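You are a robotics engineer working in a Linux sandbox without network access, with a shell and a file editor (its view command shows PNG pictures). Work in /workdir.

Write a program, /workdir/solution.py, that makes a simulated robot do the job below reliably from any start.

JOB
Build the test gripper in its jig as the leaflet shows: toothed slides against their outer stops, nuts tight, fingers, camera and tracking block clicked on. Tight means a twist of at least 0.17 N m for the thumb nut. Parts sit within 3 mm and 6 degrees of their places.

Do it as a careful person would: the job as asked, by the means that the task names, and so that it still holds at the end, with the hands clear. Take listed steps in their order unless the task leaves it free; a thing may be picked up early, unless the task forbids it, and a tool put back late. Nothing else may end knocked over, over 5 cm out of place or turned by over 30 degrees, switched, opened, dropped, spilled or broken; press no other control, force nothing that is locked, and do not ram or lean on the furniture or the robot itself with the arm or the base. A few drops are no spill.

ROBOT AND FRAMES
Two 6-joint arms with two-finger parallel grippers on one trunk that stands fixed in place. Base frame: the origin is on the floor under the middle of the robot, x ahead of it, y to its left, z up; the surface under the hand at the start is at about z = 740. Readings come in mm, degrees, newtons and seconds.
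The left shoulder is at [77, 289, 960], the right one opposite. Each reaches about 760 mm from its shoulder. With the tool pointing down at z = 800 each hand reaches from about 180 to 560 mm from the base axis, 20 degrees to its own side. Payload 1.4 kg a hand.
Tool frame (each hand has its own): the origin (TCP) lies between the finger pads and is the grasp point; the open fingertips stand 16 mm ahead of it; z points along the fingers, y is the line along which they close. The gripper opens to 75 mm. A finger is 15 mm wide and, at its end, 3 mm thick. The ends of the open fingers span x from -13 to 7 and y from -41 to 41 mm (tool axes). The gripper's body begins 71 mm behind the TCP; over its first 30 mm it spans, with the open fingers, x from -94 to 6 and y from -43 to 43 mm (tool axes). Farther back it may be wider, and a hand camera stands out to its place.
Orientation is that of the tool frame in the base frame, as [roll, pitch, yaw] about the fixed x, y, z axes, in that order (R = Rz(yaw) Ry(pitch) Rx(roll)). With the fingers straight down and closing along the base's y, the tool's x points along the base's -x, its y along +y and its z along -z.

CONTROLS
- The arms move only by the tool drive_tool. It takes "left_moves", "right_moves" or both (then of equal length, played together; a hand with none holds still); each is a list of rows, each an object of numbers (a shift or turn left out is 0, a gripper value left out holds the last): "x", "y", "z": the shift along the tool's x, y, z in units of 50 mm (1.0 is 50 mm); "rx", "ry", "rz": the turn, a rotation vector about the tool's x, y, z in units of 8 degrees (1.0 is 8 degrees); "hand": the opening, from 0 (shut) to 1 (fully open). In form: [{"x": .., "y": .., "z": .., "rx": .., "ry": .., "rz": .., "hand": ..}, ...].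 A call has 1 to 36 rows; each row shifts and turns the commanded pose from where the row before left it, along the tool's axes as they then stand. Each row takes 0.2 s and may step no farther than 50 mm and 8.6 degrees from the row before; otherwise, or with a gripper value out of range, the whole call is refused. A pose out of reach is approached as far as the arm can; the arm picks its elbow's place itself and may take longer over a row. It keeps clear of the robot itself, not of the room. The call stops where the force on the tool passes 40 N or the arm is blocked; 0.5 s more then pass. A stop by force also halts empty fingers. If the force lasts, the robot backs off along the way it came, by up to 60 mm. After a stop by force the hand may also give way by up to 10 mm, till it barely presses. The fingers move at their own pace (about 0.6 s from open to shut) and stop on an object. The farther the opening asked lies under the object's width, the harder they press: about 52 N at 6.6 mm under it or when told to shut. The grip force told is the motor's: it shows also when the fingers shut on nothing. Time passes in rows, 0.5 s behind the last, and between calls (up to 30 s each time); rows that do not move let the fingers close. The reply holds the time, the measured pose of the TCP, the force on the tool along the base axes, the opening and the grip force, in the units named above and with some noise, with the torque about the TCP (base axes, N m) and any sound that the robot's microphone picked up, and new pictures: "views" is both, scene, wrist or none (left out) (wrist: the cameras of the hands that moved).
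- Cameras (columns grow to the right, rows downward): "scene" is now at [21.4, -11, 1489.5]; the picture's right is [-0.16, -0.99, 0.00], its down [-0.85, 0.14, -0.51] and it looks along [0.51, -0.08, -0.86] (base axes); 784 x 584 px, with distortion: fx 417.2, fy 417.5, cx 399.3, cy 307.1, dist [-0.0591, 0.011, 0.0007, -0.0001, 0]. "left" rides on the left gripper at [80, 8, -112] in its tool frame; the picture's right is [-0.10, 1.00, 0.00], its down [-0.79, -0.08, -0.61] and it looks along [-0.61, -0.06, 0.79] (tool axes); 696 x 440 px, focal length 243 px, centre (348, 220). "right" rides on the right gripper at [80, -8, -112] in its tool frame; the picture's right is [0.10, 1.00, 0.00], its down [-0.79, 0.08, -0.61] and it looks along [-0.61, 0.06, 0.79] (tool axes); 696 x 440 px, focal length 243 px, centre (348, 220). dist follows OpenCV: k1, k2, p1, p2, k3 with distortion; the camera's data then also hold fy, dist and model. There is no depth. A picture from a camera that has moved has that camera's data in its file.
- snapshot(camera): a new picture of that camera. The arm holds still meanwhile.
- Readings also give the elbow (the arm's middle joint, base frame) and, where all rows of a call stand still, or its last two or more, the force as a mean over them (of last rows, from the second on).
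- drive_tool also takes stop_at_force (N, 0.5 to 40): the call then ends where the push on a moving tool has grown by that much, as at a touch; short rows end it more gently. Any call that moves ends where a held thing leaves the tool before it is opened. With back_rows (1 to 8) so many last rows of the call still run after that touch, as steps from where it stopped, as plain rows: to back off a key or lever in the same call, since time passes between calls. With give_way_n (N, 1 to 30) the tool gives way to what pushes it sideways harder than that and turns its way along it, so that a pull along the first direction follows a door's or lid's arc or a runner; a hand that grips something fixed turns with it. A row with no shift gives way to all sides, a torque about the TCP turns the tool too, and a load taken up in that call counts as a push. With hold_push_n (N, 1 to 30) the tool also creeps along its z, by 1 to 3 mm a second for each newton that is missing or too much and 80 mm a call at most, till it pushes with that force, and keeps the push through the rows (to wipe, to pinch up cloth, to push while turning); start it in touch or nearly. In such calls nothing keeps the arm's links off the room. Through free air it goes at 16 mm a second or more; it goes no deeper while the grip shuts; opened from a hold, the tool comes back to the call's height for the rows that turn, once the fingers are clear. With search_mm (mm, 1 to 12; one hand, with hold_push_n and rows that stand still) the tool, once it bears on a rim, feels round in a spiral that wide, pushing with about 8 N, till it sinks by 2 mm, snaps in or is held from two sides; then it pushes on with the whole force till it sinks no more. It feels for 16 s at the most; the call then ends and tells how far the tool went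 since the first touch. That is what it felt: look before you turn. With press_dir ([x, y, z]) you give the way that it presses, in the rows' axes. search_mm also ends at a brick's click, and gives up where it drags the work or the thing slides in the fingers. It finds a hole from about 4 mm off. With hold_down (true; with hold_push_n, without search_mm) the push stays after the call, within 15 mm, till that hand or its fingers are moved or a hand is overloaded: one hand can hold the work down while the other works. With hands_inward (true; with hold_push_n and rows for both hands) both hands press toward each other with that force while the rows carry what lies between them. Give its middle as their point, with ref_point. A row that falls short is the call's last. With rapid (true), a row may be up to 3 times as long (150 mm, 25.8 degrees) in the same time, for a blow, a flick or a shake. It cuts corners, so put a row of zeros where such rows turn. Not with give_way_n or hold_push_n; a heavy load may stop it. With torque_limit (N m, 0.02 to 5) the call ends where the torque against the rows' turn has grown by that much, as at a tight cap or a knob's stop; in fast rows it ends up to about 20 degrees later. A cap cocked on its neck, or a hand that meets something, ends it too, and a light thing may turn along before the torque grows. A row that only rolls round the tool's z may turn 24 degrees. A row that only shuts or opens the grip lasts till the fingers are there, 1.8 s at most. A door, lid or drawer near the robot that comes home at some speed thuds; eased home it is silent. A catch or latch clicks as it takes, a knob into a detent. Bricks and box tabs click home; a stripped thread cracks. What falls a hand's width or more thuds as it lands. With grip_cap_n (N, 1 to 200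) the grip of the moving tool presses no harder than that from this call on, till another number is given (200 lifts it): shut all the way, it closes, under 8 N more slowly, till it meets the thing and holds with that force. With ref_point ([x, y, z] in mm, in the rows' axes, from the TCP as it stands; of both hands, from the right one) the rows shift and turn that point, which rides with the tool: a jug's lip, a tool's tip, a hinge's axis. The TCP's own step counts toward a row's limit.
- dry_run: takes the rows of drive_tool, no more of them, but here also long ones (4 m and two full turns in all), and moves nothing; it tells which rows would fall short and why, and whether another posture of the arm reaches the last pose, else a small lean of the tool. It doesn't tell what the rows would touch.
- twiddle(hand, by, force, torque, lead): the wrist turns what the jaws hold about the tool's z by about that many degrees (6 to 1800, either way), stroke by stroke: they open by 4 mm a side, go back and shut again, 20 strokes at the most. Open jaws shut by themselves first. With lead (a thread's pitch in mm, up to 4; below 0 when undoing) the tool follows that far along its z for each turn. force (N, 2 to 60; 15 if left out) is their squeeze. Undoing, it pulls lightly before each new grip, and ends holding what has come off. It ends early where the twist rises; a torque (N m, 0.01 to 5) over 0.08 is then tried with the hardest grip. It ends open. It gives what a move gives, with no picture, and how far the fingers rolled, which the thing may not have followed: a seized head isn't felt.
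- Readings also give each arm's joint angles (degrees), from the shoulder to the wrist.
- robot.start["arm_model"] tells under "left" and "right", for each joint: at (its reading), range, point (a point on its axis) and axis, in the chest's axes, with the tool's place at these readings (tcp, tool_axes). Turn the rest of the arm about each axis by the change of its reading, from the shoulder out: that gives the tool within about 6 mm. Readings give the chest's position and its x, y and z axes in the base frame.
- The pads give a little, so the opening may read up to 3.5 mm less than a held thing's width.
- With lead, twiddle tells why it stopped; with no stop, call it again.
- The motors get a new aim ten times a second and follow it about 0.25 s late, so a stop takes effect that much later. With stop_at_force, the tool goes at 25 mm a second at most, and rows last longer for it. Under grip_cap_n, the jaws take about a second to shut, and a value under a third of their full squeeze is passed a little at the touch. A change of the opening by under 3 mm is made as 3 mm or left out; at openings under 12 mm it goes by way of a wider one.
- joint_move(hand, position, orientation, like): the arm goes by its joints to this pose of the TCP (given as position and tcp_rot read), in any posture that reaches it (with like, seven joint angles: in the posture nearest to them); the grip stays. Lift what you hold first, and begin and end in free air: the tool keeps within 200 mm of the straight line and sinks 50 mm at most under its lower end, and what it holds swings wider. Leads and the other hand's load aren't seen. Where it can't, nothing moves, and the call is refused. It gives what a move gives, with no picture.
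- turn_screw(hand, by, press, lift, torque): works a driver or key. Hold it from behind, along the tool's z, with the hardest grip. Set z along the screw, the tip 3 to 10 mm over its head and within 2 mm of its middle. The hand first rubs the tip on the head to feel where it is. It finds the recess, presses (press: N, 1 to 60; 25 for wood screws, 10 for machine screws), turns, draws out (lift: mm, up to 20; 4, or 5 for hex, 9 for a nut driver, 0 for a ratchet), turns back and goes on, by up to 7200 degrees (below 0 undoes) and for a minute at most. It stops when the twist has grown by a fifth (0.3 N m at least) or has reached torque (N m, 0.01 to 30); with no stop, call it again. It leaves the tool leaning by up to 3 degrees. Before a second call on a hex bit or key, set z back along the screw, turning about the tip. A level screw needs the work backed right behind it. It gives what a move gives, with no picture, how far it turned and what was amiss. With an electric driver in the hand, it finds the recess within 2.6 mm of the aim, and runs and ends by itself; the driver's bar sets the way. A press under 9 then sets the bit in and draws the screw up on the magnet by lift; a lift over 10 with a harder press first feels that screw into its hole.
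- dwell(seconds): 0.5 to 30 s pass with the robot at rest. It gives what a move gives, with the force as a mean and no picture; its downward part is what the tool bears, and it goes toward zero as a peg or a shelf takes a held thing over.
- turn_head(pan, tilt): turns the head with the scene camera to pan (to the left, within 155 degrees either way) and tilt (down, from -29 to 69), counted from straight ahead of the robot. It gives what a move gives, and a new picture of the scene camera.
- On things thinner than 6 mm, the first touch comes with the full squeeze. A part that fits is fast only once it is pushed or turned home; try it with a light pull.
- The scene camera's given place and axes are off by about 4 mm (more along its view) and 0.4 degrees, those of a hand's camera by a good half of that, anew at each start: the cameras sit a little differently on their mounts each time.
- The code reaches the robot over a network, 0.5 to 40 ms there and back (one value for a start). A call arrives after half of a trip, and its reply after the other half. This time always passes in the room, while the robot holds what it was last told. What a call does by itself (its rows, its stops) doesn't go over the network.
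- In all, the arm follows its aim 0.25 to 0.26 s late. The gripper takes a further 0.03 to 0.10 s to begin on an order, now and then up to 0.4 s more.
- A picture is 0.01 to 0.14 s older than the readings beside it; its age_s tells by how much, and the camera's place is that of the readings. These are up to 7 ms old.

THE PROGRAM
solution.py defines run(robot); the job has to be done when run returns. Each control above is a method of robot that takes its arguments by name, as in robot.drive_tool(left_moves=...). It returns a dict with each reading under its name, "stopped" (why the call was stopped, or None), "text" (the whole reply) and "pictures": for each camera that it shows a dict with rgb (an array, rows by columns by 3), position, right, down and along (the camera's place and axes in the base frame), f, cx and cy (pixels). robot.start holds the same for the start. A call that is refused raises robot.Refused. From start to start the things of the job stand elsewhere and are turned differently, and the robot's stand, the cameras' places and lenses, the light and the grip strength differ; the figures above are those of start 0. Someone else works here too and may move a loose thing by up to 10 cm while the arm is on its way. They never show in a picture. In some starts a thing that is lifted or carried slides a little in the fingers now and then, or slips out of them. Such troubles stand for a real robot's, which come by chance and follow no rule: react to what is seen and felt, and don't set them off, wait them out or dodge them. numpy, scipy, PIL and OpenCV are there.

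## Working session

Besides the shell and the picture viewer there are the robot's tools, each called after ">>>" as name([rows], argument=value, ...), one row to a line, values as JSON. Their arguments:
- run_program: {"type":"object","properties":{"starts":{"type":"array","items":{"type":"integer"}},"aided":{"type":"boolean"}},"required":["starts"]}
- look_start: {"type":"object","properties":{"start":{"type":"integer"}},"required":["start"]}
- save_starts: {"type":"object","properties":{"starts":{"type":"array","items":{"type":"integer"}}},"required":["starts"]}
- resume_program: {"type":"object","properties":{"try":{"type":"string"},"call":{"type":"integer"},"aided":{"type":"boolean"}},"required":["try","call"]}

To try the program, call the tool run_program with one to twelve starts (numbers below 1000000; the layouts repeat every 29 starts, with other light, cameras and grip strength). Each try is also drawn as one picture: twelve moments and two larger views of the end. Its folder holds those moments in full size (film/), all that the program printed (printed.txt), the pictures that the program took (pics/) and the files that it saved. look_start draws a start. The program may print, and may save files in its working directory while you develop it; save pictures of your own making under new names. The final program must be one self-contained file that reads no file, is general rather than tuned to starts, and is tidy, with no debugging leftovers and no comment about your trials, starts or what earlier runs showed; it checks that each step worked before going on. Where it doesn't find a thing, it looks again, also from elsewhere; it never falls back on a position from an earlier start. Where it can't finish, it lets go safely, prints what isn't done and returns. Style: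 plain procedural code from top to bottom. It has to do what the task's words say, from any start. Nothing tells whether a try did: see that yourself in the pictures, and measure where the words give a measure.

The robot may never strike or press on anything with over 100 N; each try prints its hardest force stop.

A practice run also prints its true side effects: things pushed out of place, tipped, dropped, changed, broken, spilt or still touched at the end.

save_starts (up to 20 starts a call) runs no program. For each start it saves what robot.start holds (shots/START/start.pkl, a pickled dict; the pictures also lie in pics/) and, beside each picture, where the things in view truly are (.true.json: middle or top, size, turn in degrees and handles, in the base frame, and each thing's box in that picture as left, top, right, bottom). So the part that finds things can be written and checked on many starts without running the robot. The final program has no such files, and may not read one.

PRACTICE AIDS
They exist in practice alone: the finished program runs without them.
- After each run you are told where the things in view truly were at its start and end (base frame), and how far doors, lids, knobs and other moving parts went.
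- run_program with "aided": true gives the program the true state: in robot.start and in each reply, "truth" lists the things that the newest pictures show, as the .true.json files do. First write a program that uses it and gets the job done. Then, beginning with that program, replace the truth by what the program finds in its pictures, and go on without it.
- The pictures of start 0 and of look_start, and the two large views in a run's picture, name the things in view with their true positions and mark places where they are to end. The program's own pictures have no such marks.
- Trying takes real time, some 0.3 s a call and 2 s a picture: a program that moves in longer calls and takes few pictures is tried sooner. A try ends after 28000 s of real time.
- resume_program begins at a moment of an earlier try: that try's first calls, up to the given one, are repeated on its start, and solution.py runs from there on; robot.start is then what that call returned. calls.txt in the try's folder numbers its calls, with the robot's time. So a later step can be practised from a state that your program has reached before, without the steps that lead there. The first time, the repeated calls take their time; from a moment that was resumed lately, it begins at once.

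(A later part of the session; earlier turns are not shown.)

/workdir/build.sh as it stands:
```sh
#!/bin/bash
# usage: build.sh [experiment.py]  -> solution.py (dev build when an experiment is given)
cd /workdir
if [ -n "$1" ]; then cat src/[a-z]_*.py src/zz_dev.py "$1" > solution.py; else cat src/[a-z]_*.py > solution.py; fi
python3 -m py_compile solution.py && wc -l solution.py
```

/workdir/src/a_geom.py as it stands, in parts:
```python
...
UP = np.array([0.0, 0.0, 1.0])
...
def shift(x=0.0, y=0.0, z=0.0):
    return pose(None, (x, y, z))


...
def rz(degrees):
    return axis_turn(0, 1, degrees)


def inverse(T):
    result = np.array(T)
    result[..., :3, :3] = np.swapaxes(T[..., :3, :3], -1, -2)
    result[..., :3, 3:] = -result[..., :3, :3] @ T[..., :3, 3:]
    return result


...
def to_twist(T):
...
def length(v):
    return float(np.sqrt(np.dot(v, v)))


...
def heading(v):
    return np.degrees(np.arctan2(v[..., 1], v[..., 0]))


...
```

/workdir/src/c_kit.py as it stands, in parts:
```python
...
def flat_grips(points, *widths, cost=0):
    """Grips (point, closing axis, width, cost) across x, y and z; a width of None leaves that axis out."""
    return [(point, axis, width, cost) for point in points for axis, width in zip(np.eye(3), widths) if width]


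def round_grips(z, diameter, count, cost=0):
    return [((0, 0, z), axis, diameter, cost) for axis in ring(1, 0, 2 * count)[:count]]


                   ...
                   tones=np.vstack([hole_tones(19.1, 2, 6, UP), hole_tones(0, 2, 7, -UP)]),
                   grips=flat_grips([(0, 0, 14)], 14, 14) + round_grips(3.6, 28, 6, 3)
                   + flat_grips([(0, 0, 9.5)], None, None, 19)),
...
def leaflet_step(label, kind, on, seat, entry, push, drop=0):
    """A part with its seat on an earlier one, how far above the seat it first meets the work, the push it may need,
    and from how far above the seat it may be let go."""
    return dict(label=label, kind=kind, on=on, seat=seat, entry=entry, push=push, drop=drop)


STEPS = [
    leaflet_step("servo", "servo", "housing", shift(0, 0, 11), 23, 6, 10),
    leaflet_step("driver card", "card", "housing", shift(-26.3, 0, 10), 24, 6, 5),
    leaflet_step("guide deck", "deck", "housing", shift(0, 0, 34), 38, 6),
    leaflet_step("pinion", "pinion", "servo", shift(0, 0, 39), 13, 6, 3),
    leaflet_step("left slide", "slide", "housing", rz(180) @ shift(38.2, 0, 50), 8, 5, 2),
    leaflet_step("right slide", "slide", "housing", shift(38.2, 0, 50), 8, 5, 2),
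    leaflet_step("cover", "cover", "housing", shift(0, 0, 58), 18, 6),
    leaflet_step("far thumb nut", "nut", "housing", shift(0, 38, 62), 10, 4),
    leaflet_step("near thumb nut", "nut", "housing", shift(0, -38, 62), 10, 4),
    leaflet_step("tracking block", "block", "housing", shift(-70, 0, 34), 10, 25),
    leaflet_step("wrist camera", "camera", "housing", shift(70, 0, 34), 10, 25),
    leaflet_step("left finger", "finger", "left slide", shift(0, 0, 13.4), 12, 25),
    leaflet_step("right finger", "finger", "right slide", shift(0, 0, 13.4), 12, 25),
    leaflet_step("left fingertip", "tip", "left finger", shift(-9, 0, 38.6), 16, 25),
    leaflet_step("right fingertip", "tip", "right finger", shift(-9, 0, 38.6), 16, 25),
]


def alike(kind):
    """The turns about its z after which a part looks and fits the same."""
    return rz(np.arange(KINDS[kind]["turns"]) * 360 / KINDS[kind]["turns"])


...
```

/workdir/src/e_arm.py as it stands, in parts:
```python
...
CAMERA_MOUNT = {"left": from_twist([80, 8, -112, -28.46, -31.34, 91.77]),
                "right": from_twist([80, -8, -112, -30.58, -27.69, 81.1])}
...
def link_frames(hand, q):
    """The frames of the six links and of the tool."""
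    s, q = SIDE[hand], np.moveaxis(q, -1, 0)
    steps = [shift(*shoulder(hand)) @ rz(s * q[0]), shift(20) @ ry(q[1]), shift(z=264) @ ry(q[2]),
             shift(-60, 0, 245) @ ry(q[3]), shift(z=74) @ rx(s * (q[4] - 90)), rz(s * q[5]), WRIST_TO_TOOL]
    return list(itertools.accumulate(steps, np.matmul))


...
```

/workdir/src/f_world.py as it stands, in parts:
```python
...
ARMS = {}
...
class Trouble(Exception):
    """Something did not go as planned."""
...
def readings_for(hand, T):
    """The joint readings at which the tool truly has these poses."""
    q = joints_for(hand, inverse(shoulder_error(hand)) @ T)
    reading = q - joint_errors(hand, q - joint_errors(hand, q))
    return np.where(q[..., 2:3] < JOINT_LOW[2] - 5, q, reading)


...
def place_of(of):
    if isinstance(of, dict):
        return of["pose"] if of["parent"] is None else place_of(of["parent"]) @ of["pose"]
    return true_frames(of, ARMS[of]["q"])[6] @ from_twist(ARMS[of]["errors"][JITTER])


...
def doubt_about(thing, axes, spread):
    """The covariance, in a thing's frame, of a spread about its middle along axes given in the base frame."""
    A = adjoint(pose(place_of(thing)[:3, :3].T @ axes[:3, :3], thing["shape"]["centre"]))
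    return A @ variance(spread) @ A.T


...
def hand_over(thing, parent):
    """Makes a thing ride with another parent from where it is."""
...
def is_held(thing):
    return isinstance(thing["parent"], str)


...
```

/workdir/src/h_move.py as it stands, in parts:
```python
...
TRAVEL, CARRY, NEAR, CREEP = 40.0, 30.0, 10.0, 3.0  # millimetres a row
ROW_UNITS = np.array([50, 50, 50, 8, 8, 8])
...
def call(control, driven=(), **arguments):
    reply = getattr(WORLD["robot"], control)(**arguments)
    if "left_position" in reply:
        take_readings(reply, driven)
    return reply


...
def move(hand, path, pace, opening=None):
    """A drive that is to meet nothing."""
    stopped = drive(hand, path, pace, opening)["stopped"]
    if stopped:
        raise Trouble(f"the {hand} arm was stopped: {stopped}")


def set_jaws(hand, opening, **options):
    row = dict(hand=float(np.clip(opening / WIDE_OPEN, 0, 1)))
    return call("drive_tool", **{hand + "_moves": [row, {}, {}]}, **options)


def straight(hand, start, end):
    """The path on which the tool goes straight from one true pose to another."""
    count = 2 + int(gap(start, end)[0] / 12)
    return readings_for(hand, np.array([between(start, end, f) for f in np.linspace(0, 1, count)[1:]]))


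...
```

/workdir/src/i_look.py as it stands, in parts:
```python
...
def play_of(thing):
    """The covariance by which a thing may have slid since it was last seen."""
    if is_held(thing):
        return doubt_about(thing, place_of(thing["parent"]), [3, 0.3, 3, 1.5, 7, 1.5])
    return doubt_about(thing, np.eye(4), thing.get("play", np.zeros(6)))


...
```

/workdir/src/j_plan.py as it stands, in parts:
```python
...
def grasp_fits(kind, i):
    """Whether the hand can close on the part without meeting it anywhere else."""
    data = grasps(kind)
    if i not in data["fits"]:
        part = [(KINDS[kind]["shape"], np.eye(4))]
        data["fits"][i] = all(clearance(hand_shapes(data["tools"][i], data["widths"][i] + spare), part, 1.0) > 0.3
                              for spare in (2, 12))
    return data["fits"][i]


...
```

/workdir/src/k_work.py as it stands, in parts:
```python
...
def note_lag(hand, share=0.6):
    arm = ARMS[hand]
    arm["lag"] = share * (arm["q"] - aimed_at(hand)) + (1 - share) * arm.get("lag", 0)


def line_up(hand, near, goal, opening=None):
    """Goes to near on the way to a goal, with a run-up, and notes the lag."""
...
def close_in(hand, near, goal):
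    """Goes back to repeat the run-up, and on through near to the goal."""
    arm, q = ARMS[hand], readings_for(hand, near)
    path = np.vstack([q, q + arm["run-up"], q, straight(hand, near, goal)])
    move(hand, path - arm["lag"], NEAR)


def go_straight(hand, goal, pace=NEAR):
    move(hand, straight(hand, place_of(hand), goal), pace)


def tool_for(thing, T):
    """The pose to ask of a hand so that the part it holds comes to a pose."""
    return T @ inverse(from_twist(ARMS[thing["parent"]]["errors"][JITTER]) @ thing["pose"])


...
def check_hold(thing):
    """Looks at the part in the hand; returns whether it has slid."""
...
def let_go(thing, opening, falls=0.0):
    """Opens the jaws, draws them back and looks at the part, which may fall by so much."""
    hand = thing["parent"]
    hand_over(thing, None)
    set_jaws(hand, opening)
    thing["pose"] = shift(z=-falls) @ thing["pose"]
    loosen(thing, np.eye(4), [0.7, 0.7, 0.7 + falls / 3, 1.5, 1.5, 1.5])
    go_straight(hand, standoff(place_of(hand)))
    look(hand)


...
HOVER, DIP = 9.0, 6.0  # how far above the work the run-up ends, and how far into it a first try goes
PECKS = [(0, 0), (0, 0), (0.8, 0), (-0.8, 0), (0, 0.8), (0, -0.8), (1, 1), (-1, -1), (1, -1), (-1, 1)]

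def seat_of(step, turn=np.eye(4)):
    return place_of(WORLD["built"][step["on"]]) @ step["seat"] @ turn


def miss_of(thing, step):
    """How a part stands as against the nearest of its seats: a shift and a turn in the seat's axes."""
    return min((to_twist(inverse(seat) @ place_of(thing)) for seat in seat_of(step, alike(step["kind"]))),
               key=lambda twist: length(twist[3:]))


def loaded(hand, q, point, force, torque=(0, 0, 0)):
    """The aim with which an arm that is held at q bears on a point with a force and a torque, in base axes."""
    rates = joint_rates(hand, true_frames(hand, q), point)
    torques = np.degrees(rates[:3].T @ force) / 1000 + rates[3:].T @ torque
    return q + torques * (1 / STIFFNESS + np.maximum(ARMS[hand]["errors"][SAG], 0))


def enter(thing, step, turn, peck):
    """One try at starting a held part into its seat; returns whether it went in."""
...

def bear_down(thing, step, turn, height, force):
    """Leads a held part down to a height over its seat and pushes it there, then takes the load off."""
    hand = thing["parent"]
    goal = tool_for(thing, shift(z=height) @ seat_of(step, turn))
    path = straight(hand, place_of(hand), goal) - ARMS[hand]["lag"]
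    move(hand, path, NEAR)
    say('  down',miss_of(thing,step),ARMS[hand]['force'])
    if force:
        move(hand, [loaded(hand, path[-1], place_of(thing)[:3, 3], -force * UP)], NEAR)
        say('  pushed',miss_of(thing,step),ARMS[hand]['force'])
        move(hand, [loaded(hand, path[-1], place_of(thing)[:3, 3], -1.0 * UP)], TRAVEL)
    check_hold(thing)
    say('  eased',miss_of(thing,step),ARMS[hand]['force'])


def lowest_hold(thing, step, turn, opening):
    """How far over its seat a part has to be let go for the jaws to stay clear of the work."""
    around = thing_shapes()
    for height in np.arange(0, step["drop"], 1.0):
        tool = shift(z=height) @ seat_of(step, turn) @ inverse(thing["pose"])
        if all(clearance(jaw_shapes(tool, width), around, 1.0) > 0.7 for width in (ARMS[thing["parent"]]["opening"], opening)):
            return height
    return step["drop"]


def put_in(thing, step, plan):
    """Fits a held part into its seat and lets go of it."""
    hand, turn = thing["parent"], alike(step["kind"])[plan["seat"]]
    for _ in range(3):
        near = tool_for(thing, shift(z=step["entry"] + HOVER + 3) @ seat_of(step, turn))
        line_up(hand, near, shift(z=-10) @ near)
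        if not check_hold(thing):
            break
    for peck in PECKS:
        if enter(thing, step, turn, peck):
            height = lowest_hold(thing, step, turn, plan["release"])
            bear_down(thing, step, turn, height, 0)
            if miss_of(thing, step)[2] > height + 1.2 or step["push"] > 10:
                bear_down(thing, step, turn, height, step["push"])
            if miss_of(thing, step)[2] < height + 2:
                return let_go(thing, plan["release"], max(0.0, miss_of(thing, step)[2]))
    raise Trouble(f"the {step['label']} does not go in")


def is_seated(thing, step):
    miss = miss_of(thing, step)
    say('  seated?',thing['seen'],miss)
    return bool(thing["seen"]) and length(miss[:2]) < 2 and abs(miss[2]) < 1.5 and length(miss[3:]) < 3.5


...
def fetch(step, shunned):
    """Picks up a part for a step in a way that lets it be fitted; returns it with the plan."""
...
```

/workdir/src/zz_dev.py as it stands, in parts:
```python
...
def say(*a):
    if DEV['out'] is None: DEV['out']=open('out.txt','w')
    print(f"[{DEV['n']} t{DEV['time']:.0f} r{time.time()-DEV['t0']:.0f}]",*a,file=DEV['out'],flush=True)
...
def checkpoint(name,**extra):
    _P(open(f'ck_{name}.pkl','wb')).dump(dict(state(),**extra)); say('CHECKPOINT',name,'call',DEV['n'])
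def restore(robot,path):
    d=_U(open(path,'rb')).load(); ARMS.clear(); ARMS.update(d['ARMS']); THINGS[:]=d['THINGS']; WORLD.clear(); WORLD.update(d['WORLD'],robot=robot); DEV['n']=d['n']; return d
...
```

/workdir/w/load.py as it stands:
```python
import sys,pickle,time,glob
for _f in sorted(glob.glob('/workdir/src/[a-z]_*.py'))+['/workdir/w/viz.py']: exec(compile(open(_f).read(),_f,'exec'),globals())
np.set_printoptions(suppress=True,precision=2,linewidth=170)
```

```bash
cd /workdir && ./o
```

```text
/workdir/runs/028_start0
[132 t244 r27]   bore True 0.6952295 31.616497
[132 t244 r27] pinion plan right chain 1 cost 18.8 w 14 32 32 grip [ 0.  0. 14.] tcp [-10.15   0.    23.76] lean 40 q [ 30.  40.  95.   5. 108.  26.]
[138 t258 r31]   at grasp: miss [ 0.83  1.11 -1.23  0.18  0.38  0.14] lag [ 0.18 -0.44  0.13  0.52  0.42  0.27]
[140 t262 r33]   at grasp: miss [ 0.25 -0.26  0.58  0.08  0.01 -0.01] lag [ 0.17 -0.35 -0.02  0.58  0.42  0.26]
[141 t263 r33]   width 12.3 14 52.6
[143 t265 r34]   in hand True [-3.71  0.14 -0.67  0.39  1.09  0.22] [0.67 0.25 0.4  0.74 0.81 1.09]
[143 t265 r34] CHECKPOINT held3 call 143
[148 t272 r37]   hover (0, 0) [-0.18 -1.25 17.37 -0.1   0.13  0.01] [-0.17 -0.17 -0.44  0.66 -0.39 -0.14]
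[150 t275 r39]   hover (0, 0) [-1.19 -0.47 16.11  0.13  0.12  0.2 ] [-0.22 -0.32 -0.07  0.43 -0.57 -0.22]
[152 t277 r40]   hover (0, 0) [ 1.03 -1.25 16.47 -0.19 -0.14  0.1 ] [-0.25 -0.3  -0.01  0.28 -0.49 -0.37]
[154 t280 r42]   hover (0, 0) [-0.83  0.52 17.06  0.    0.12 -0.13] [-0.18 -0.32 -0.02  0.44 -0.4  -0.21]
[156 t281 r43]   dip [ 4.25  3.08 14.28  0.5  -0.87 -0.16]
[158 t284 r44]   hover (0, 0) [ 0.31 -0.55 16.58 -0.14  0.04 -0.01] [-0.17 -0.3  -0.1   0.53 -0.33 -0.22]
[160 t285 r45]   dip [ 3.64  1.81 14.2   0.36 -0.89  0.  ]
[162 t288 r47]   hover (0.8, 0) [ 0.44 -0.92 15.94  0.1   0.18 -0.07] [-0.24 -0.34  0.02  0.52 -0.42 -0.21]
[164 t290 r48]   hover (0.8, 0) [ 1.86 -0.37 16.9  -0.04 -0.09  0.02] [-0.27 -0.28 -0.04  0.45 -0.41 -0.26]
[166 t292 r50]   dip [ 5.63  2.22 14.22  0.52 -1.16  0.05]
[168 t294 r52]   hover (-0.8, 0) [-0.43  0.66 17.66  0.28  0.    0.07] [-0.3  -0.37 -0.08  0.47 -0.57 -0.23]
[170 t296 r53]   dip [-0.27  0.53 12.72 -0.25 -0.44  0.03]
[172 t298 r54]   hover (0, 0.8) [-0.4   1.73 15.03 -0.12  0.22  0.1 ] [-0.24 -0.21 -0.21  0.56 -0.51 -0.18]
[174 t301 r56]   hover (0, 0.8) [ 0.32  1.26 16.24 -0.2  -0.14 -0.06] [-0.16 -0.11 -0.21  0.42 -0.34 -0.2 ]
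[176 t302 r57]   dip [ 4.1   3.32 14.07  0.22 -1.13 -0.17]
[178 t305 r58]   hover (0, -0.8) [-0.61 -1.67 17.51 -0.05  0.18  0.17] [-0.24 -0.25 -0.14  0.52 -0.48 -0.34]
[180 t308 r59]   hover (0, -0.8) [ 0.64 -2.11 17.8   0.14 -0.04 -0.15] [-0.3  -0.34 -0.11  0.52 -0.51 -0.3 ]
[182 t310 r61]   hover (0, -0.8) [ 0.3   0.1  17.43 -0.23 -0.11  0.13] [-0.21 -0.3  -0.22  0.58 -0.39 -0.39]
[184 t312 r62]   dip [-1.51  0.16  7.14 -0.09  0.19  0.13]
[185 t313 r63]   down [-0.7   0.07  1.6  -0.02 -0.01  0.08] [-0.8  0.1  1.9]
[186 t313 r63]    SLID pinion [-0.43  0.11  0.42  0.57 11.88 -0.38] 0.5455804645714806 0.6380855079656963
[186 t313 r63]   eased [-1.25  0.54  2.04  0.53 11.86 -0.26] [-0.8  0.1  1.9]
[187 t315 r64]   down [ 0.68  1.07  2.55  0.41 -0.49 -0.35] [-0.4 -0.2  2. ]
[188 t317 r65]   pushed [-0.67  1.14 -0.79  0.29  0.14 -0.1 ] [-0.8 -1.1  5.4]
[190 t318 r67]   eased [ 1.22  0.36  2.39 -0.    0.84 -0.62] [0.3 0.9 2.3]
[192 t320 r69]    SLID pinion [-0.4  -0.17 -1.9  -0.64  1.57 -0.05] 0.5549026706278166 0.7402270981249588
[192 t320 r69]   hover (1, 1) [ 1.63 -0.46 15.28 -0.45  1.48 -0.19] [-0.24 -0.35 -0.12  0.4  -0.43 -0.42]
[194 t323 r70]   hover (1, 1) [ 0.28  0.87 15.42 -0.16  0.43  0.14] [-0.25 -0.28 -0.19  0.61 -0.5  -0.44]
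[196 t324 r71]   dip [ 0.58  0.58  7.85  0.12  0.22 -0.27]
[197 t325 r72]   down [ 1.19  0.48  4.46  0.12 -0.61 -0.62] [-1.  -0.8  1.1]
[198 t325 r72]   eased [ 1.19  0.38  4.63  0.25 -0.64 -0.5 ] [-1.  -0.8  1.1]
[199 t326 r73]   down [ 1.17  0.76  4.36  0.21 -0.63 -0.46] [-1.8 -0.7  1.7]
[200 t328 r74]   pushed [-2.15  1.33 -1.94 -0.03  0.11 -0.27] [-1.8 -1.9  6.8]
[202 t329 r76]   eased [-0.39  0.34  1.15  0.02 -0.67 -0.54] [ 0.1 -0.9  2.1]
[205 t333 r78]   seated? True [-0.37  0.04  0.21 -0.03 -0.91 -0.24]
[205 t333 r78] CHECKPOINT done3 call 205
[205 t333 r79] left slide plan right chain 1 cost 15.6 w 9.9 27.9 27.9 grip [ 0.   0.  20.5] tcp [-0.    8.3  31.87] lean 30 q [ 32.  49.  71.  29. 104.  32.]
[210 t340 r81]   at grasp: miss [-1.35  1.61  1.17 -0.1  -0.14  0.03] lag [ 0.05 -0.25 -0.33  0.21  0.29  0.06]
[212 t344 r83]   at grasp: miss [ 1.19 -1.16  0.05 -0.1   0.02 -0.15] lag [ 0.08 -0.35 -0.06 -0.04  0.22 -0.03]
[213 t346 r83]   width 9.0 9.9 52.5
[215 t347 r85]   in hand True [ 0.14 -1.62  1.02 -0.71 -0.4  -0.88] [0.2  0.46 0.4  0.59 0.44 0.56]
[215 t347 r85] CHECKPOINT held4 call 215
[220 t355 r89]   hover (0, 0) [ 0.32 -1.19 13.98 -0.59 -0.31  0.05] [-0.19 -0.39 -0.11  0.29 -0.37 -0.24]
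[222 t358 r90]   hover (0, 0) [ 0.02 -1.42 13.44 -0.1  -0.12  0.05] [-0.35 -0.35 -0.32  0.4  -0.38 -0.31]
[224 t361 r92]   hover (0, 0) [-0.77 -0.   10.84 -0.25  0.04  0.03] [-0.25 -0.45  0.03  0.02 -0.34 -0.35]
[226 t362 r93]   dip [ 1.38 -3.52  9.79 -0.92 -0.12  0.04]
[228 t365 r95]   hover (0, 0) [ 1.4   0.07 12.57  0.14  0.    0.19] [-0.21 -0.37 -0.3   0.29 -0.42 -0.41]
[230 t367 r97]   hover (0, 0) [-0.25  0.32 10.71  0.14  0.06 -0.16] [-0.2  -0.26 -0.36  0.36 -0.36 -0.31]
[232 t368 r98]   dip [-0.01 -0.1   1.92  0.14 -0.02 -0.17]
[233 t370 r99]   down [ 1.02  0.38  2.22  0.04 -0.   -0.12] [2.  0.8 2.3]
[234 t370 r100]   eased [ 0.17  0.13  2.    0.02  0.02 -0.13] [2.  0.8 2.3]
[235 t371 r101]   down [ 0.49  0.29  1.71  0.02  0.04 -0.14] [-1.2 -1.9  2.2]
[236 t372 r102]   pushed [ 0.45  0.98  0.07  0.34  0.27 -0.1 ] [-1.6  0.3  5.8]
[238 t374 r103]   eased [ 0.19 -0.11  1.79 -0.12  0.15 -0.22] [ 0.  -0.6  3.2]
[241 t377 r105]   seated? True [ 0.64 -0.41  1.65 -0.27 -0.09 -0.5 ]
[241 t377 r105] Traceback (most recent call last):
  File "solution.py", line 2187, in run
    d=restore(robot,'/workdir/runs/027_start0/ck_done2.pkl'); steps_from(3,7)
                                                              ~~~~~~~~~~^^^^^
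  File "solution.py", line 2172, in steps_from
    if not is_seated(thing,step): raise Trouble('not seated')
                                  ^^^^^^^^^^^^^^^^^^^^^^^^^^^
<run_path>.Trouble: not seated
```

```bash
cd /workdir && python3 w/v.py 28 tcp 30 140 143 186 && cp w/a.png w/b.png && python3 w/v.py 28 deck 65 205 241
```

```text
(no output)
```

View /workdir/w/b.png

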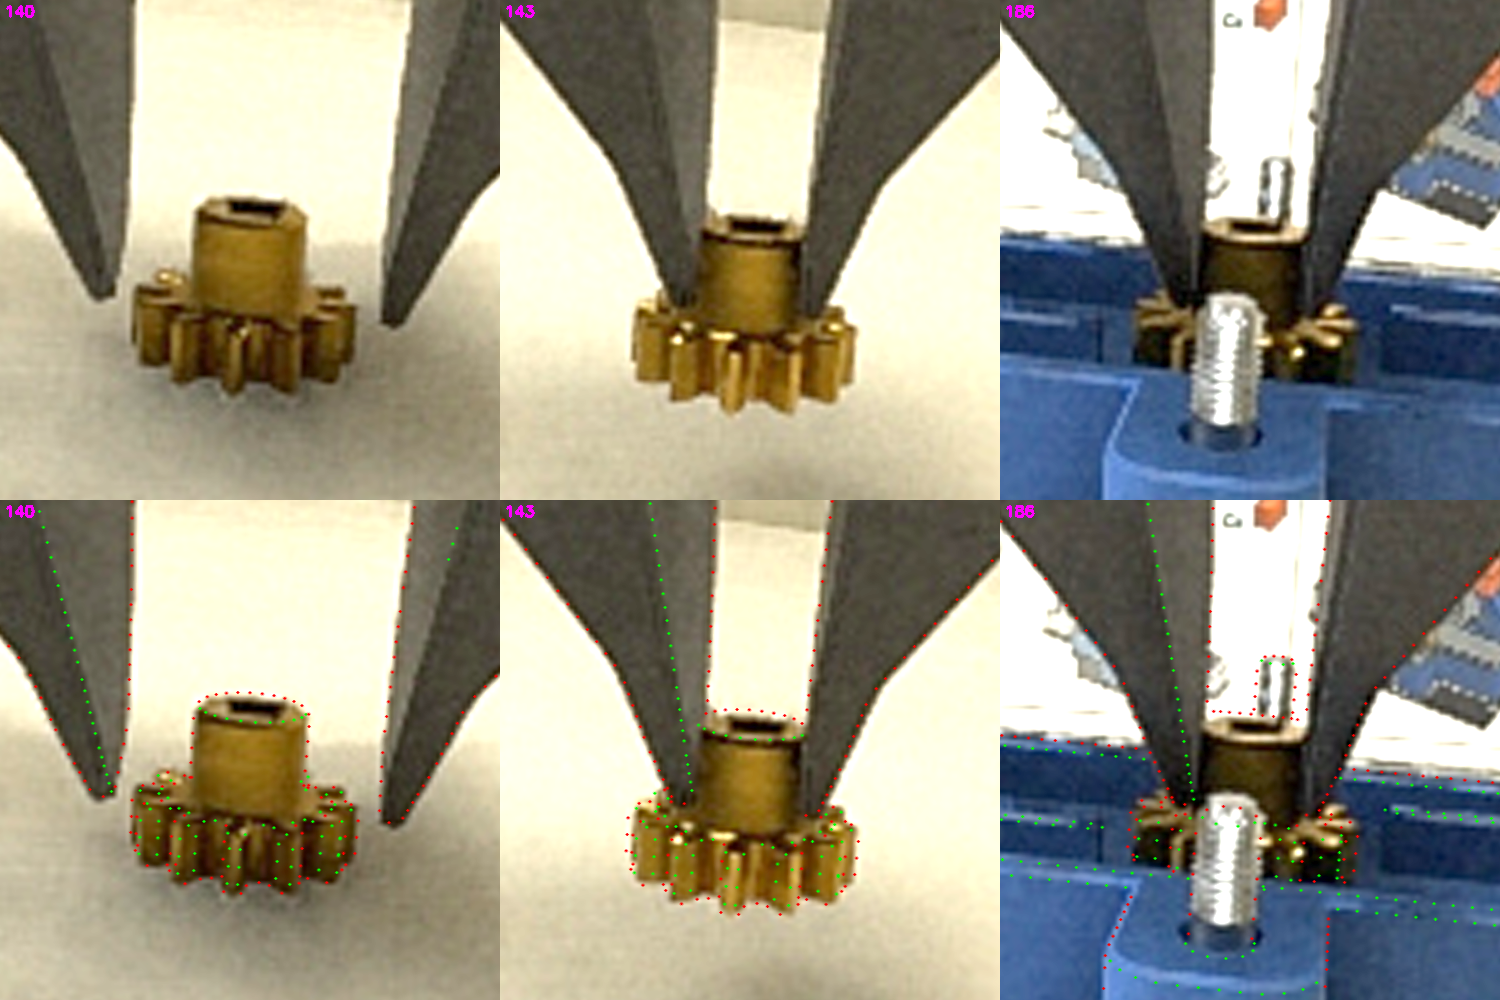

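View /workdir/w/a.png

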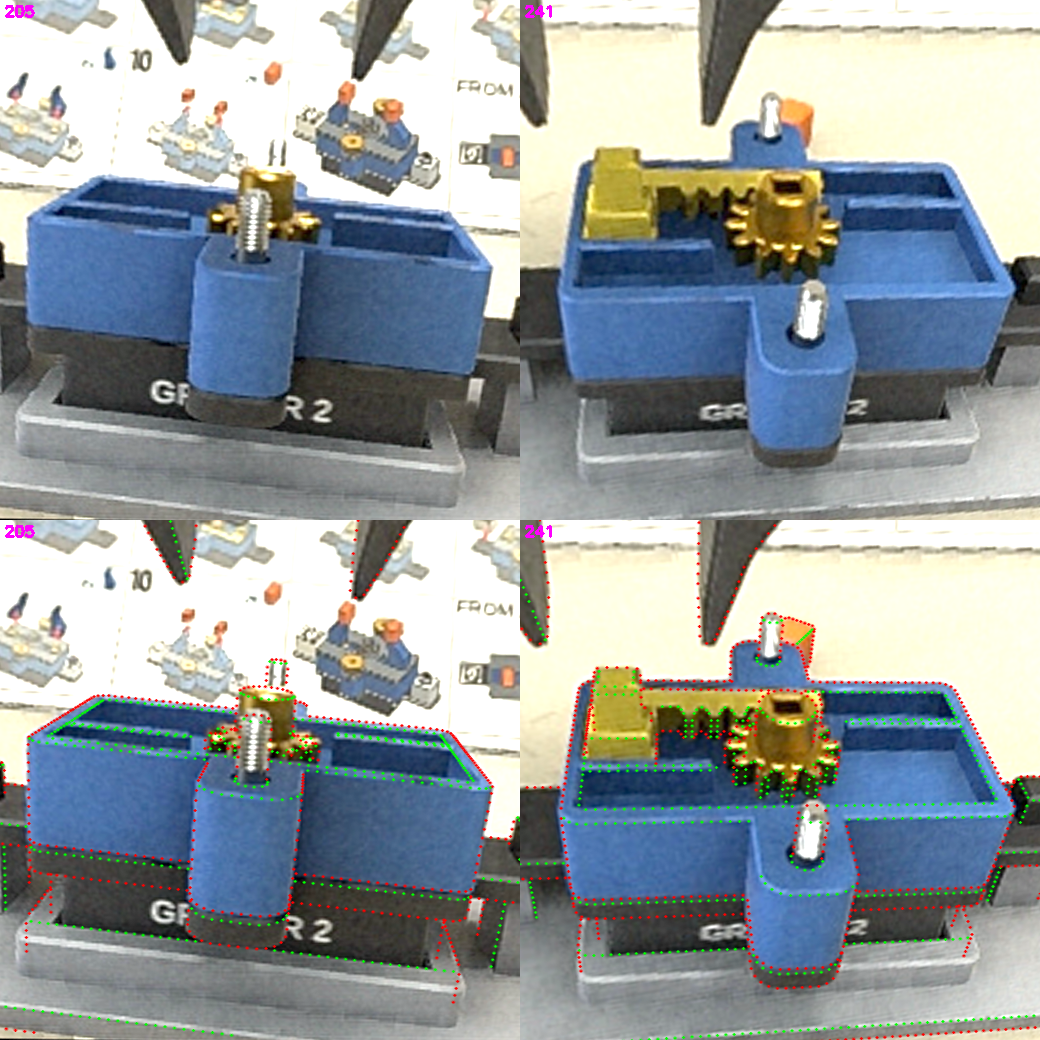

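```bash
cd /workdir && python3 - <<'EOF'
p='src/c_kit.py'; s=open(p).read()
s=s.replace("grips=flat_grips([(0, 0, 14)], 14, 14) + round_grips(3.6, 28, 6, 3)","grips=[grip for z in (14, 16, 18) for grip in flat_grips([(0, 0, z)], 14, 14, cost=z / 2 - 7)]\n                   + round_grips(3.6, 28, 6, 3)")
open(p,'w').write(s)
p='src/j_plan.py'; s=open(p).read()
s=s.replace('''part, 1.0) > 0.3
                              for spare in (2, 12))''','''part, 2.0) > 1.3
                              for spare in (4, 12))''')
open(p,'w').write(s)
EOF
cat > x/8.py <<'EOF'
def rows_to(h,qs,**k):
    arm=ARMS[h]; aims=[arm['aim']]+list(link_frames(h,np.array(qs))[6])
    rows=[dict(zip(("x", "y", "z", "rx", "ry", "rz"), (to_twist(inverse(a) @ b) / ROW_UNITS).tolist())) for a,b in zip(aims,aims[1:])]
    for i in range(0,len(rows),36): r=call('drive_tool',[h],**{h+'_moves':rows[i:i+36]},**k)
    arm['aim']=aims[-1]; return r
def run(robot):
    d=restore(robot,'/workdir/runs/027_start0/ck_done2.pkl'); step=STEPS[3]
    try:
        thing,plan=fetch(step,[]); checkpoint('held3',plan=plan)
        hand=plan['hand']; turn=alike('pinion')[plan['seat']]; entry=12; arm=ARMS[hand]
        def at(height,peck=(0,0)): return tool_for(thing, shift(*peck, height) @ seat_of(step, turn))
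        line_up(hand,at(entry+12),at(entry)); check_hold(thing)
        for k in range(24):
            for allowed in (0.8,1,1.3,2):
                close_in(hand,at(entry+9),at(entry+4)); note_lag(hand); check_hold(thing); m=miss_of(thing,step)
                if length(m[:2])<allowed: break
            q=lambda z: readings_for(hand,at(z))-arm['lag']; mid=''
            if k%3==0: rows_to(hand,[q(entry-6)]*2)
            if k%3==1: rows_to(hand,[q(z) for z in np.linspace(entry+3,entry-6,8)])
            if k%3==2:
                rows_to(hand,[q(z) for z in np.linspace(entry+3,entry-1.5,5)]); mid=miss_of(thing,step)[:3]
                rows_to(hand,list(np.linspace(q(entry-1.5),loaded(hand,q(entry-1.5),place_of(thing)[:3,3],-2.5*UP),5)))
            say('V',k%3,m[:3],mid,miss_of(thing,step)[:3],'IN' if miss_of(thing,step)[2]<entry-3 else '')
        say(thing['pose'])
    except Exception: say(traceback.format_exc())
EOF
./build.sh x/8.py
```

```text
2191 solution.py
```

>>> resume_program(try="027_start0", call=130)

```text
start 0: the program ran to its end; ended at 420 s after 128 calls; force stops 0; side effects: gr pinion is still touched; picture: runs/029_start0/film.png
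truly, at the start (base frame, mm): servo motor middle [341.0, -209.0, 766.0], turned 135.0 degrees; driver card middle [615.0, -264.0, 762.0], turned -90.0 degrees; guide deck middle [688.0, 214.0, 752.0], turned -138.0 degrees; brass pinion middle [502.0, 133.0, 749.0], turned -148.0 degrees; toothed slide middle [422.0, -191.0, 753.0], turned 32.0 degrees; toothed slide middle [359.0, -365.0, 753.0], turned -116.0 degrees; slotted cover middle [396.0, 163.0, 748.0], turned 18.0 degrees; rubber fingertip middle [346.0, -150.0, 749.0], turned -43.0 degrees; rubber fingertip middle [670.0, -91.0, 749.0], turned -125.0 degrees; thumb nut middle [460.0, -68.0, 748.0], turned -145.0 degrees; gripper finger middle [545.0, -303.0, 748.0], turned -102.0 degrees; thumb nut middle [387.0, -92.0, 748.0], turned 98.0 degrees; gripper finger middle [538.0, -441.0, 748.0], turned 98.0 degrees; wrist camera middle [475.0, -410.0, 752.0], turned 175.0 degrees; tracking block middle [491.0, 211.0, 752.0], turned 39.0 degrees; tennis ball middle [389.0, 310.0, 777.0], turned -92.0 degrees
truly, at the end (base frame, mm): guide deck middle [544.0, -71.0, 787.0], turned -90.0 degrees; brass pinion middle [543.0, -71.0, 805.0], turned -179.0 degrees; toothed slide middle [422.0, -191.0, 753.0], turned 32.0 degrees; toothed slide middle [359.0, -365.0, 753.0], turned -116.0 degrees; slotted cover middle [396.0, 163.0, 748.0], turned 18.0 degrees; rubber fingertip middle [346.0, -150.0, 749.0], turned -43.0 degrees; thumb nut middle [460.0, -68.0, 748.0], turned -145.0 degrees; gripper finger middle [545.0, -303.0, 748.0], turned -102.0 degrees; thumb nut middle [387.0, -92.0, 748.0], turned 98.0 degrees; tracking block middle [491.0, 211.0, 752.0], turned 39.0 degrees; gripper housing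 middle [545.0, -71.0, 779.0], turned -90.0 degrees; tennis ball middle [389.0, 310.0, 777.0], turned -92.0 degrees; gripper leaflet middle [880.0, -62.0, 873.0], turned -87.0 degrees; small grey dish middle [389.0, 310.0, 750.0], turned -92.0 degrees
```

```bash
cd /workdir && ./o
```

```text
/workdir/runs/029_start0
[132 t244 r2]   bore True 0.73931706 30.67489
[132 t244 r2] pinion plan right chain 1 cost 15.9 w 14 32 32 grip [ 0.  0. 18.] tcp [-8.22  0.   25.46] lean 40 q [ 30.  40.  95.   5. 107.  26.]
[138 t259 r7]   at grasp: miss [ 0.17  0.62 -0.65  0.   -0.29  0.  ] lag [ 0.13 -0.38  0.23  0.2   0.21  0.16]
[139 t260 r8]   width 12.3 14 51.6
[141 t262 r10]   in hand True [ 0.39  0.1  -0.56  0.31  0.66 -0.04] [0.56 0.24 0.38 0.68 0.78 0.92]
[141 t262 r10] CHECKPOINT held3 call 141
[149 t274 r18] V 0 [ 0.22 -0.08 16.71]  [-0.47 -0.76  6.25] IN
[154 t281 r24] V 1 [-0.25 -0.2  15.84]  [-0.21 -0.02  6.14] IN
[158 t287 r29] V 2 [ 0.44  0.28 16.22] [ 0.79 -0.27 11.43] [-2.27 -0.43  3.87] IN
[161 t291 r32] V 0 [-0.32 -0.2  15.42]  [ 0.38 -0.07  7.56] IN
[166 t299 r38] V 1 [-0.15 -0.21 15.55]  [-0.23 -0.57  5.69] IN
[174 t309 r47] V 2 [ 0.27 -0.19 17.19] [-0.19  0.03 10.34] [-1.83 -0.3   4.  ] IN
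[177 t313 r50] V 0 [-0.03  0.52 14.44]  [-0.27  0.24  6.66] IN
[180 t318 r53] V 1 [ 0.48 -0.24 16.36]  [0.01 0.29 6.12] IN
[184 t324 r58] V 2 [ 0.24 -0.35 16.41] [ 0.09 -0.36 11.56] [-1.95 -0.38  4.65] IN
[189 t330 r63] V 0 [ 0.28  0.62 16.95]  [ 0.45 -1.93  4.84] IN
[192 t334 r67] V 1 [-0.48 -0.28 15.27]  [-0.28  0.36  5.58] IN
[200 t344 r75] V 2 [ 0.13 -0.21 15.  ] [ 0.25 -0.39 10.34] [-1.72 -0.23  3.34] IN
[205 t350 r80] V 0 [-0.45 -0.24 15.81]  [-0.07  0.45  5.93] IN
[208 t355 r84] V 1 [ 0.11  0.17 17.54]  [-0.09 -0.06  5.47] IN
[214 t363 r89] V 2 [ 0.85  0.35 16.63] [ 1.05 -1.   11.03] [-1.36 -0.59  4.15] IN
[217 t366 r91] V 0 [ 0.11  0.5  14.54]  [0.07 0.16 6.27] IN
[220 t371 r94] V 1 [ 0.54 -0.25 16.36]  [-0.05  0.2   6.83] IN
[226 t379 r98] V 2 [ 0.72 -0.44 15.51] [ 0.15  0.45 11.11] [-1.32 -1.17  5.81] IN
[233 t387 r103] V 0 [-0.7   0.05 16.34]  [ 0.22 -0.57  6.35] IN
[238 t394 r107] V 1 [ 0.28  0.9  16.04]  [ 0.45 -0.31  6.63] IN
[242 t399 r111] V 2 [ 0.27 -0.18 16.99] [-0.22 -0.32 11.48] [-1.   -1.77  3.86] IN
[249 t408 r116] V 0 [ 0.14 -0.14 16.17]  [ 0.12 -0.22  4.98] IN
[254 t414 r121] V 1 [-0.8  -0.01 15.8 ]  [0.38 0.31 5.41] IN
[258 t420 r126] V 2 [ 0.23  0.23 15.94] [ 0.46  0.21 11.32] [-1.62  0.15  4.98] IN
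[258 t420 r126] [[-0.75 -0.   -0.67  9.69]
```

```bash
cd /workdir && python3 - <<'EOF'
p='src/c_kit.py'; s=open(p).read()
a=s.index("STEPS = ["); b=s.index("def alike")
s=s[:a]+'''STEPS = [
    leaflet_step("servo", "servo", "housing", shift(0, 0, 11), 23, 6, 10),
    leaflet_step("driver card", "card", "housing", shift(-26.3, 0, 10), 24, 6, 5),
    leaflet_step("guide deck", "deck", "housing", shift(0, 0, 34.8), 37, 6),
    leaflet_step("pinion", "pinion", "housing", shift(0, 0, 51), 12, 5, 3),
    leaflet_step("left slide", "slide", "housing", rz(180) @ shift(38.3, 0, 51.3), 8, 5, 2),
    leaflet_step("right slide", "slide", "housing", shift(38.3, 0, 51.3), 8, 5, 2),
    leaflet_step("cover", "cover", "housing", shift(0, 0, 58.9), 13, 6),
    leaflet_step("far thumb nut", "nut", "housing", shift(0, 38, 63), 9, 4),
    leaflet_step("near thumb nut", "nut", "housing", shift(0, -38, 63), 9, 4),
    leaflet_step("tracking block", "block", "housing", shift(-70, 0, 34), 10, 25),
    leaflet_step("wrist camera", "camera", "housing", shift(70, 0, 34), 10, 25),
    leaflet_step("left finger", "finger", "left slide", shift(0, 0, 13.4), 12, 25),
    leaflet_step("right finger", "finger", "right slide", shift(0, 0, 13.4), 12, 25),
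    leaflet_step("left fingertip", "tip", "left finger", shift(-9, 0, 38.6), 16, 25),
    leaflet_step("right fingertip", "tip", "right finger", shift(-9, 0, 38.6), 16, 25),
]


'''+s[b:]
open(p,'w').write(s)
p='src/i_look.py'; s=open(p).read()
s=s.replace('''    if is_held(thing):
        return doubt_about(thing, place_of''','''    if is_held(thing) and "play" not in thing:
        return doubt_about(thing, place_of''')
open(p,'w').write(s)
p='src/k_work.py'; s=open(p).read()
a=s.index("PECKS = "); b=s.index("def seat_of")
s=s[:a]+'''PECKS = [(0, 0), (0, 0), (-1.5, 0), (1.5, 0), (0, 1.2), (0, -1.2), (-3, 0), (3, 0), (-1.5, 1.2), (1.5, -1.2),
         (-1.5, -1.2), (1.5, 1.2)]  # along and across the camera's line of sight, along which it judges worst


'''+s[b:]
a=s.index("def bear_down"); b=s.index("def lowest_hold")
s=s[:a]+'''def bear_down(thing, step, turn, height, force):
    """Leads a held part down to a height over its seat and pushes it there, then takes the load off."""
    hand = thing["parent"]
    goal = tool_for(thing, shift(z=height - 1) @ seat_of(step, turn))
    path = straight(hand, place_of(hand), goal) - ARMS[hand]["lag"]
    move(hand, path, NEAR)
    say('  down',miss_of(thing,step),ARMS[hand]['force'])
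    if force:
        move(hand, [loaded(hand, path[-1], place_of(thing)[:3, 3], -force * UP)], NEAR)
        say('  pushed',miss_of(thing,step),ARMS[hand]['force'])
        move(hand, [loaded(hand, path[-1], place_of(thing)[:3, 3], -1.0 * UP)], TRAVEL)
    check_hold(thing)
    say('  eased',miss_of(thing,step),ARMS[hand]['force'])


'''+s[b:]
a=s.index("def put_in"); b=s.index("def is_seated")
s=s[:a]+'''def put_in(thing, step, plan):
    """Fits a held part into its seat and lets go of it."""
    hand, turn = thing["parent"], alike(step["kind"])[plan["seat"]]
    for _ in range(3):
        near = tool_for(thing, shift(z=step["entry"] + HOVER + 3) @ seat_of(step, turn))
        line_up(hand, near, shift(z=-10) @ near)
        if not check_hold(thing):
            break
    sight = rz(heading((place_of(thing) - place_of(hand) @ CAMERA_MOUNT[hand])[:, 3]))[:2, :2]
    for peck in PECKS:
        if enter(thing, step, turn, sight @ peck):
            height = lowest_hold(thing, step, turn, plan["release"])
            thing["play"] = [0, 0, 3, 0, 0, 0]
            for force in (0, step["push"]):
                bear_down(thing, step, turn, height, force)
                if miss_of(thing, step)[2] < height + 2.5:
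                    return let_go(thing, plan["release"], max(0.0, miss_of(thing, step)[2]))
            go_straight(hand, tool_for(thing, shift(z=step["entry"] + HOVER) @ seat_of(step, turn)))
            del thing["play"]
    raise Trouble(f"the {step['label']} does not go in")


'''+s[b:]
s=s.replace('''    hand_over(thing, None)
    set_jaws(hand, opening)''','''    hand_over(thing, None)
    thing.pop("play", None)
    set_jaws(hand, opening)''')
open(p,'w').write(s)
EOF
./mk "d=restore(robot,'/workdir/runs/027_start0/ck_done2.pkl'); steps_from(3,7)"
```

```text
2194 solution.py
```

>>> resume_program(try="027_start0", call=130)

```text
start 0: the program ran to its end; ended at 289 s after 31 calls; force stops 0; side effects: gr rack0 is still touched; picture: runs/030_start0/film.png
truly, at the start (base frame, mm): servo motor middle [341.0, -209.0, 766.0], turned 135.0 degrees; driver card middle [615.0, -264.0, 762.0], turned -90.0 degrees; guide deck middle [688.0, 214.0, 752.0], turned -138.0 degrees; brass pinion middle [502.0, 133.0, 749.0], turned -148.0 degrees; toothed slide middle [422.0, -191.0, 753.0], turned 32.0 degrees; toothed slide middle [359.0, -365.0, 753.0], turned -116.0 degrees; slotted cover middle [396.0, 163.0, 748.0], turned 18.0 degrees; rubber fingertip middle [346.0, -150.0, 749.0], turned -43.0 degrees; rubber fingertip middle [670.0, -91.0, 749.0], turned -125.0 degrees; thumb nut middle [460.0, -68.0, 748.0], turned -145.0 degrees; gripper finger middle [545.0, -303.0, 748.0], turned -102.0 degrees; thumb nut middle [387.0, -92.0, 748.0], turned 98.0 degrees; gripper finger middle [538.0, -441.0, 748.0], turned 98.0 degrees; wrist camera middle [475.0, -410.0, 752.0], turned 175.0 degrees; tracking block middle [491.0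, 211.0, 752.0], turned 39.0 degrees; tennis ball middle [389.0, 310.0, 777.0], turned -92.0 degrees
truly, at the end (base frame, mm): guide deck middle [545.0, -70.0, 787.0], turned -90.0 degrees; brass pinion middle [545.0, -70.0, 800.0], turned 180.0 degrees; toothed slide middle [420.0, -192.0, 753.0], turned 33.0 degrees; toothed slide middle [359.0, -365.0, 753.0], turned -116.0 degrees; slotted cover middle [396.0, 163.0, 748.0], turned 18.0 degrees; rubber fingertip middle [346.0, -150.0, 749.0], turned -43.0 degrees; rubber fingertip middle [670.0, -91.0, 749.0], turned -125.0 degrees; thumb nut middle [460.0, -68.0, 748.0], turned -145.0 degrees; gripper finger middle [545.0, -303.0, 748.0], turned -102.0 degrees; thumb nut middle [387.0, -92.0, 748.0], turned 98.0 degrees; wrist camera middle [475.0, -410.0, 752.0], turned 175.0 degrees; tracking block middle [491.0, 211.0, 752.0], turned 39.0 degrees; gripper housing middle [545.0, -70.0, 779.0], turned -90.0 degrees; tennis ball middle [389.0, 310.0, 777.0], turned -92.0 degrees; small grey dish middle [389.0, 310.0, 750.0], turned -92.0 degrees
```

```bash
cd /workdir && ./o
```

```text
/workdir/runs/030_start0
[132 t244 r2]   bore True 0.7246915 31.506582
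[132 t244 r3] pinion plan right chain 1 cost 15.9 w 14 32 32 grip [ 0.  0. 18.] tcp [-8.22  0.   25.46] lean 40 q [ 30.  40.  94.   6. 108.  27.]
[138 t259 r8]   at grasp: miss [ 2.13 -0.07 -0.88 -0.24  0.18 -0.06] lag [ 0.11 -0.47  0.32  0.17  0.2   0.18]
[140 t263 r9]   at grasp: miss [-0.81  0.83  0.2   0.15 -0.09  0.06] lag [ 0.16 -0.35  0.02  0.32  0.3   0.25]
[141 t264 r10]   width 12.6 14 51.9
[143 t266 r11]   in hand True [-0.73  0.06 -0.34  0.32  0.18  0.29] [0.54 0.24 0.38 0.67 0.77 0.88]
[143 t266 r11] CHECKPOINT held3 call 143
[148 t273 r15]   hover [0. 0.] [-0.44 -0.33 17.31 -0.01 -0.03  0.16] [-0.2  -0.31 -0.07  0.22 -0.25 -0.26]
[150 t275 r17]   dip [-0.62 -0.28  6.54  0.13  0.04  0.07]
[151 t276 r18]   down [ 0.02  0.04  0.57  0.11 -0.07  0.07] [-0.5  0.6  1.4]
[152 t276 r18]   eased [-0.15 -0.    0.56  0.09  0.02  0.01] [-0.5  0.6  1.4]
[155 t280 r20]   seated? True [ 0.11  0.03  0.43  0.23 -0.29  0.28]
[155 t280 r20] CHECKPOINT done3 call 155
[155 t280 r21] left slide plan right chain 1 cost 15.7 w 9.9 27.9 27.9 grip [ 0.   0.  20.5] tcp [-0.    8.3  31.87] lean 30 q [ 32.  49.  71.  29. 104.  32.]
[160 t288 r25]   at grasp: miss [ 0.   -1.2   0.21  0.08  0.24 -0.14] lag [-0.08 -0.38 -0.06  0.03  0.2  -0.07]
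[161 t289 r26]   width 12.6 9.9 52.3
[161 t289 r26] Traceback (most recent call last):
  File "solution.py", line 2193, in run
    d=restore(robot,'/workdir/runs/027_start0/ck_done2.pkl'); steps_from(3,7)
                                                              ~~~~~~~~~~^^^^^
  File "solution.py", line 2175, in steps_from
    thing,plan=fetch(step,[])
               ~~~~~^^^^^^^^^
  File "solution.py", line 2106, in fetch
    pick(thing, plan)
    ~~~~^^^^^^^^^^^^^
  File "solution.py", line 1955, in pick
    grip(thing, plan)
    ~~~~^^^^^^^^^^^^^
  File "solution.py", line 1930, in grip
    raise Trouble(f"the jaws did not close on the {thing['kind']} as planned")
<run_path>.Trouble: the jaws did not close on the slide as planned
```

```bash
cd /workdir && python3 w/v.py 30 tcp 30 158 160 && cp w/a.png w/b.png && python3 w/v.py 28 tcp 30 212 215; ls runs/030_start0 runs/030_start0/film
```

```text
runs/030_start0:
calls.txt
ck_done3.pkl
ck_held3.pkl
film
film.png
out.txt
pics
printed.txt
solution.py
v0132.pkl
v0136.pkl
v0138.pkl
v0140.pkl
v0143.pkl
v0146.pkl
v0148.pkl
v0150.pkl
v0152.pkl
v0155.pkl
v0158.pkl
v0160.pkl

runs/030_start0/film:
00_239s.png
01_239s.png
02_255s.png
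03_255s.png
04_255s.png
05_269s.png
06_269s.png
07_284s.png
08_284s.png
09_284s.png
10_289s.png
11_289s.png
```

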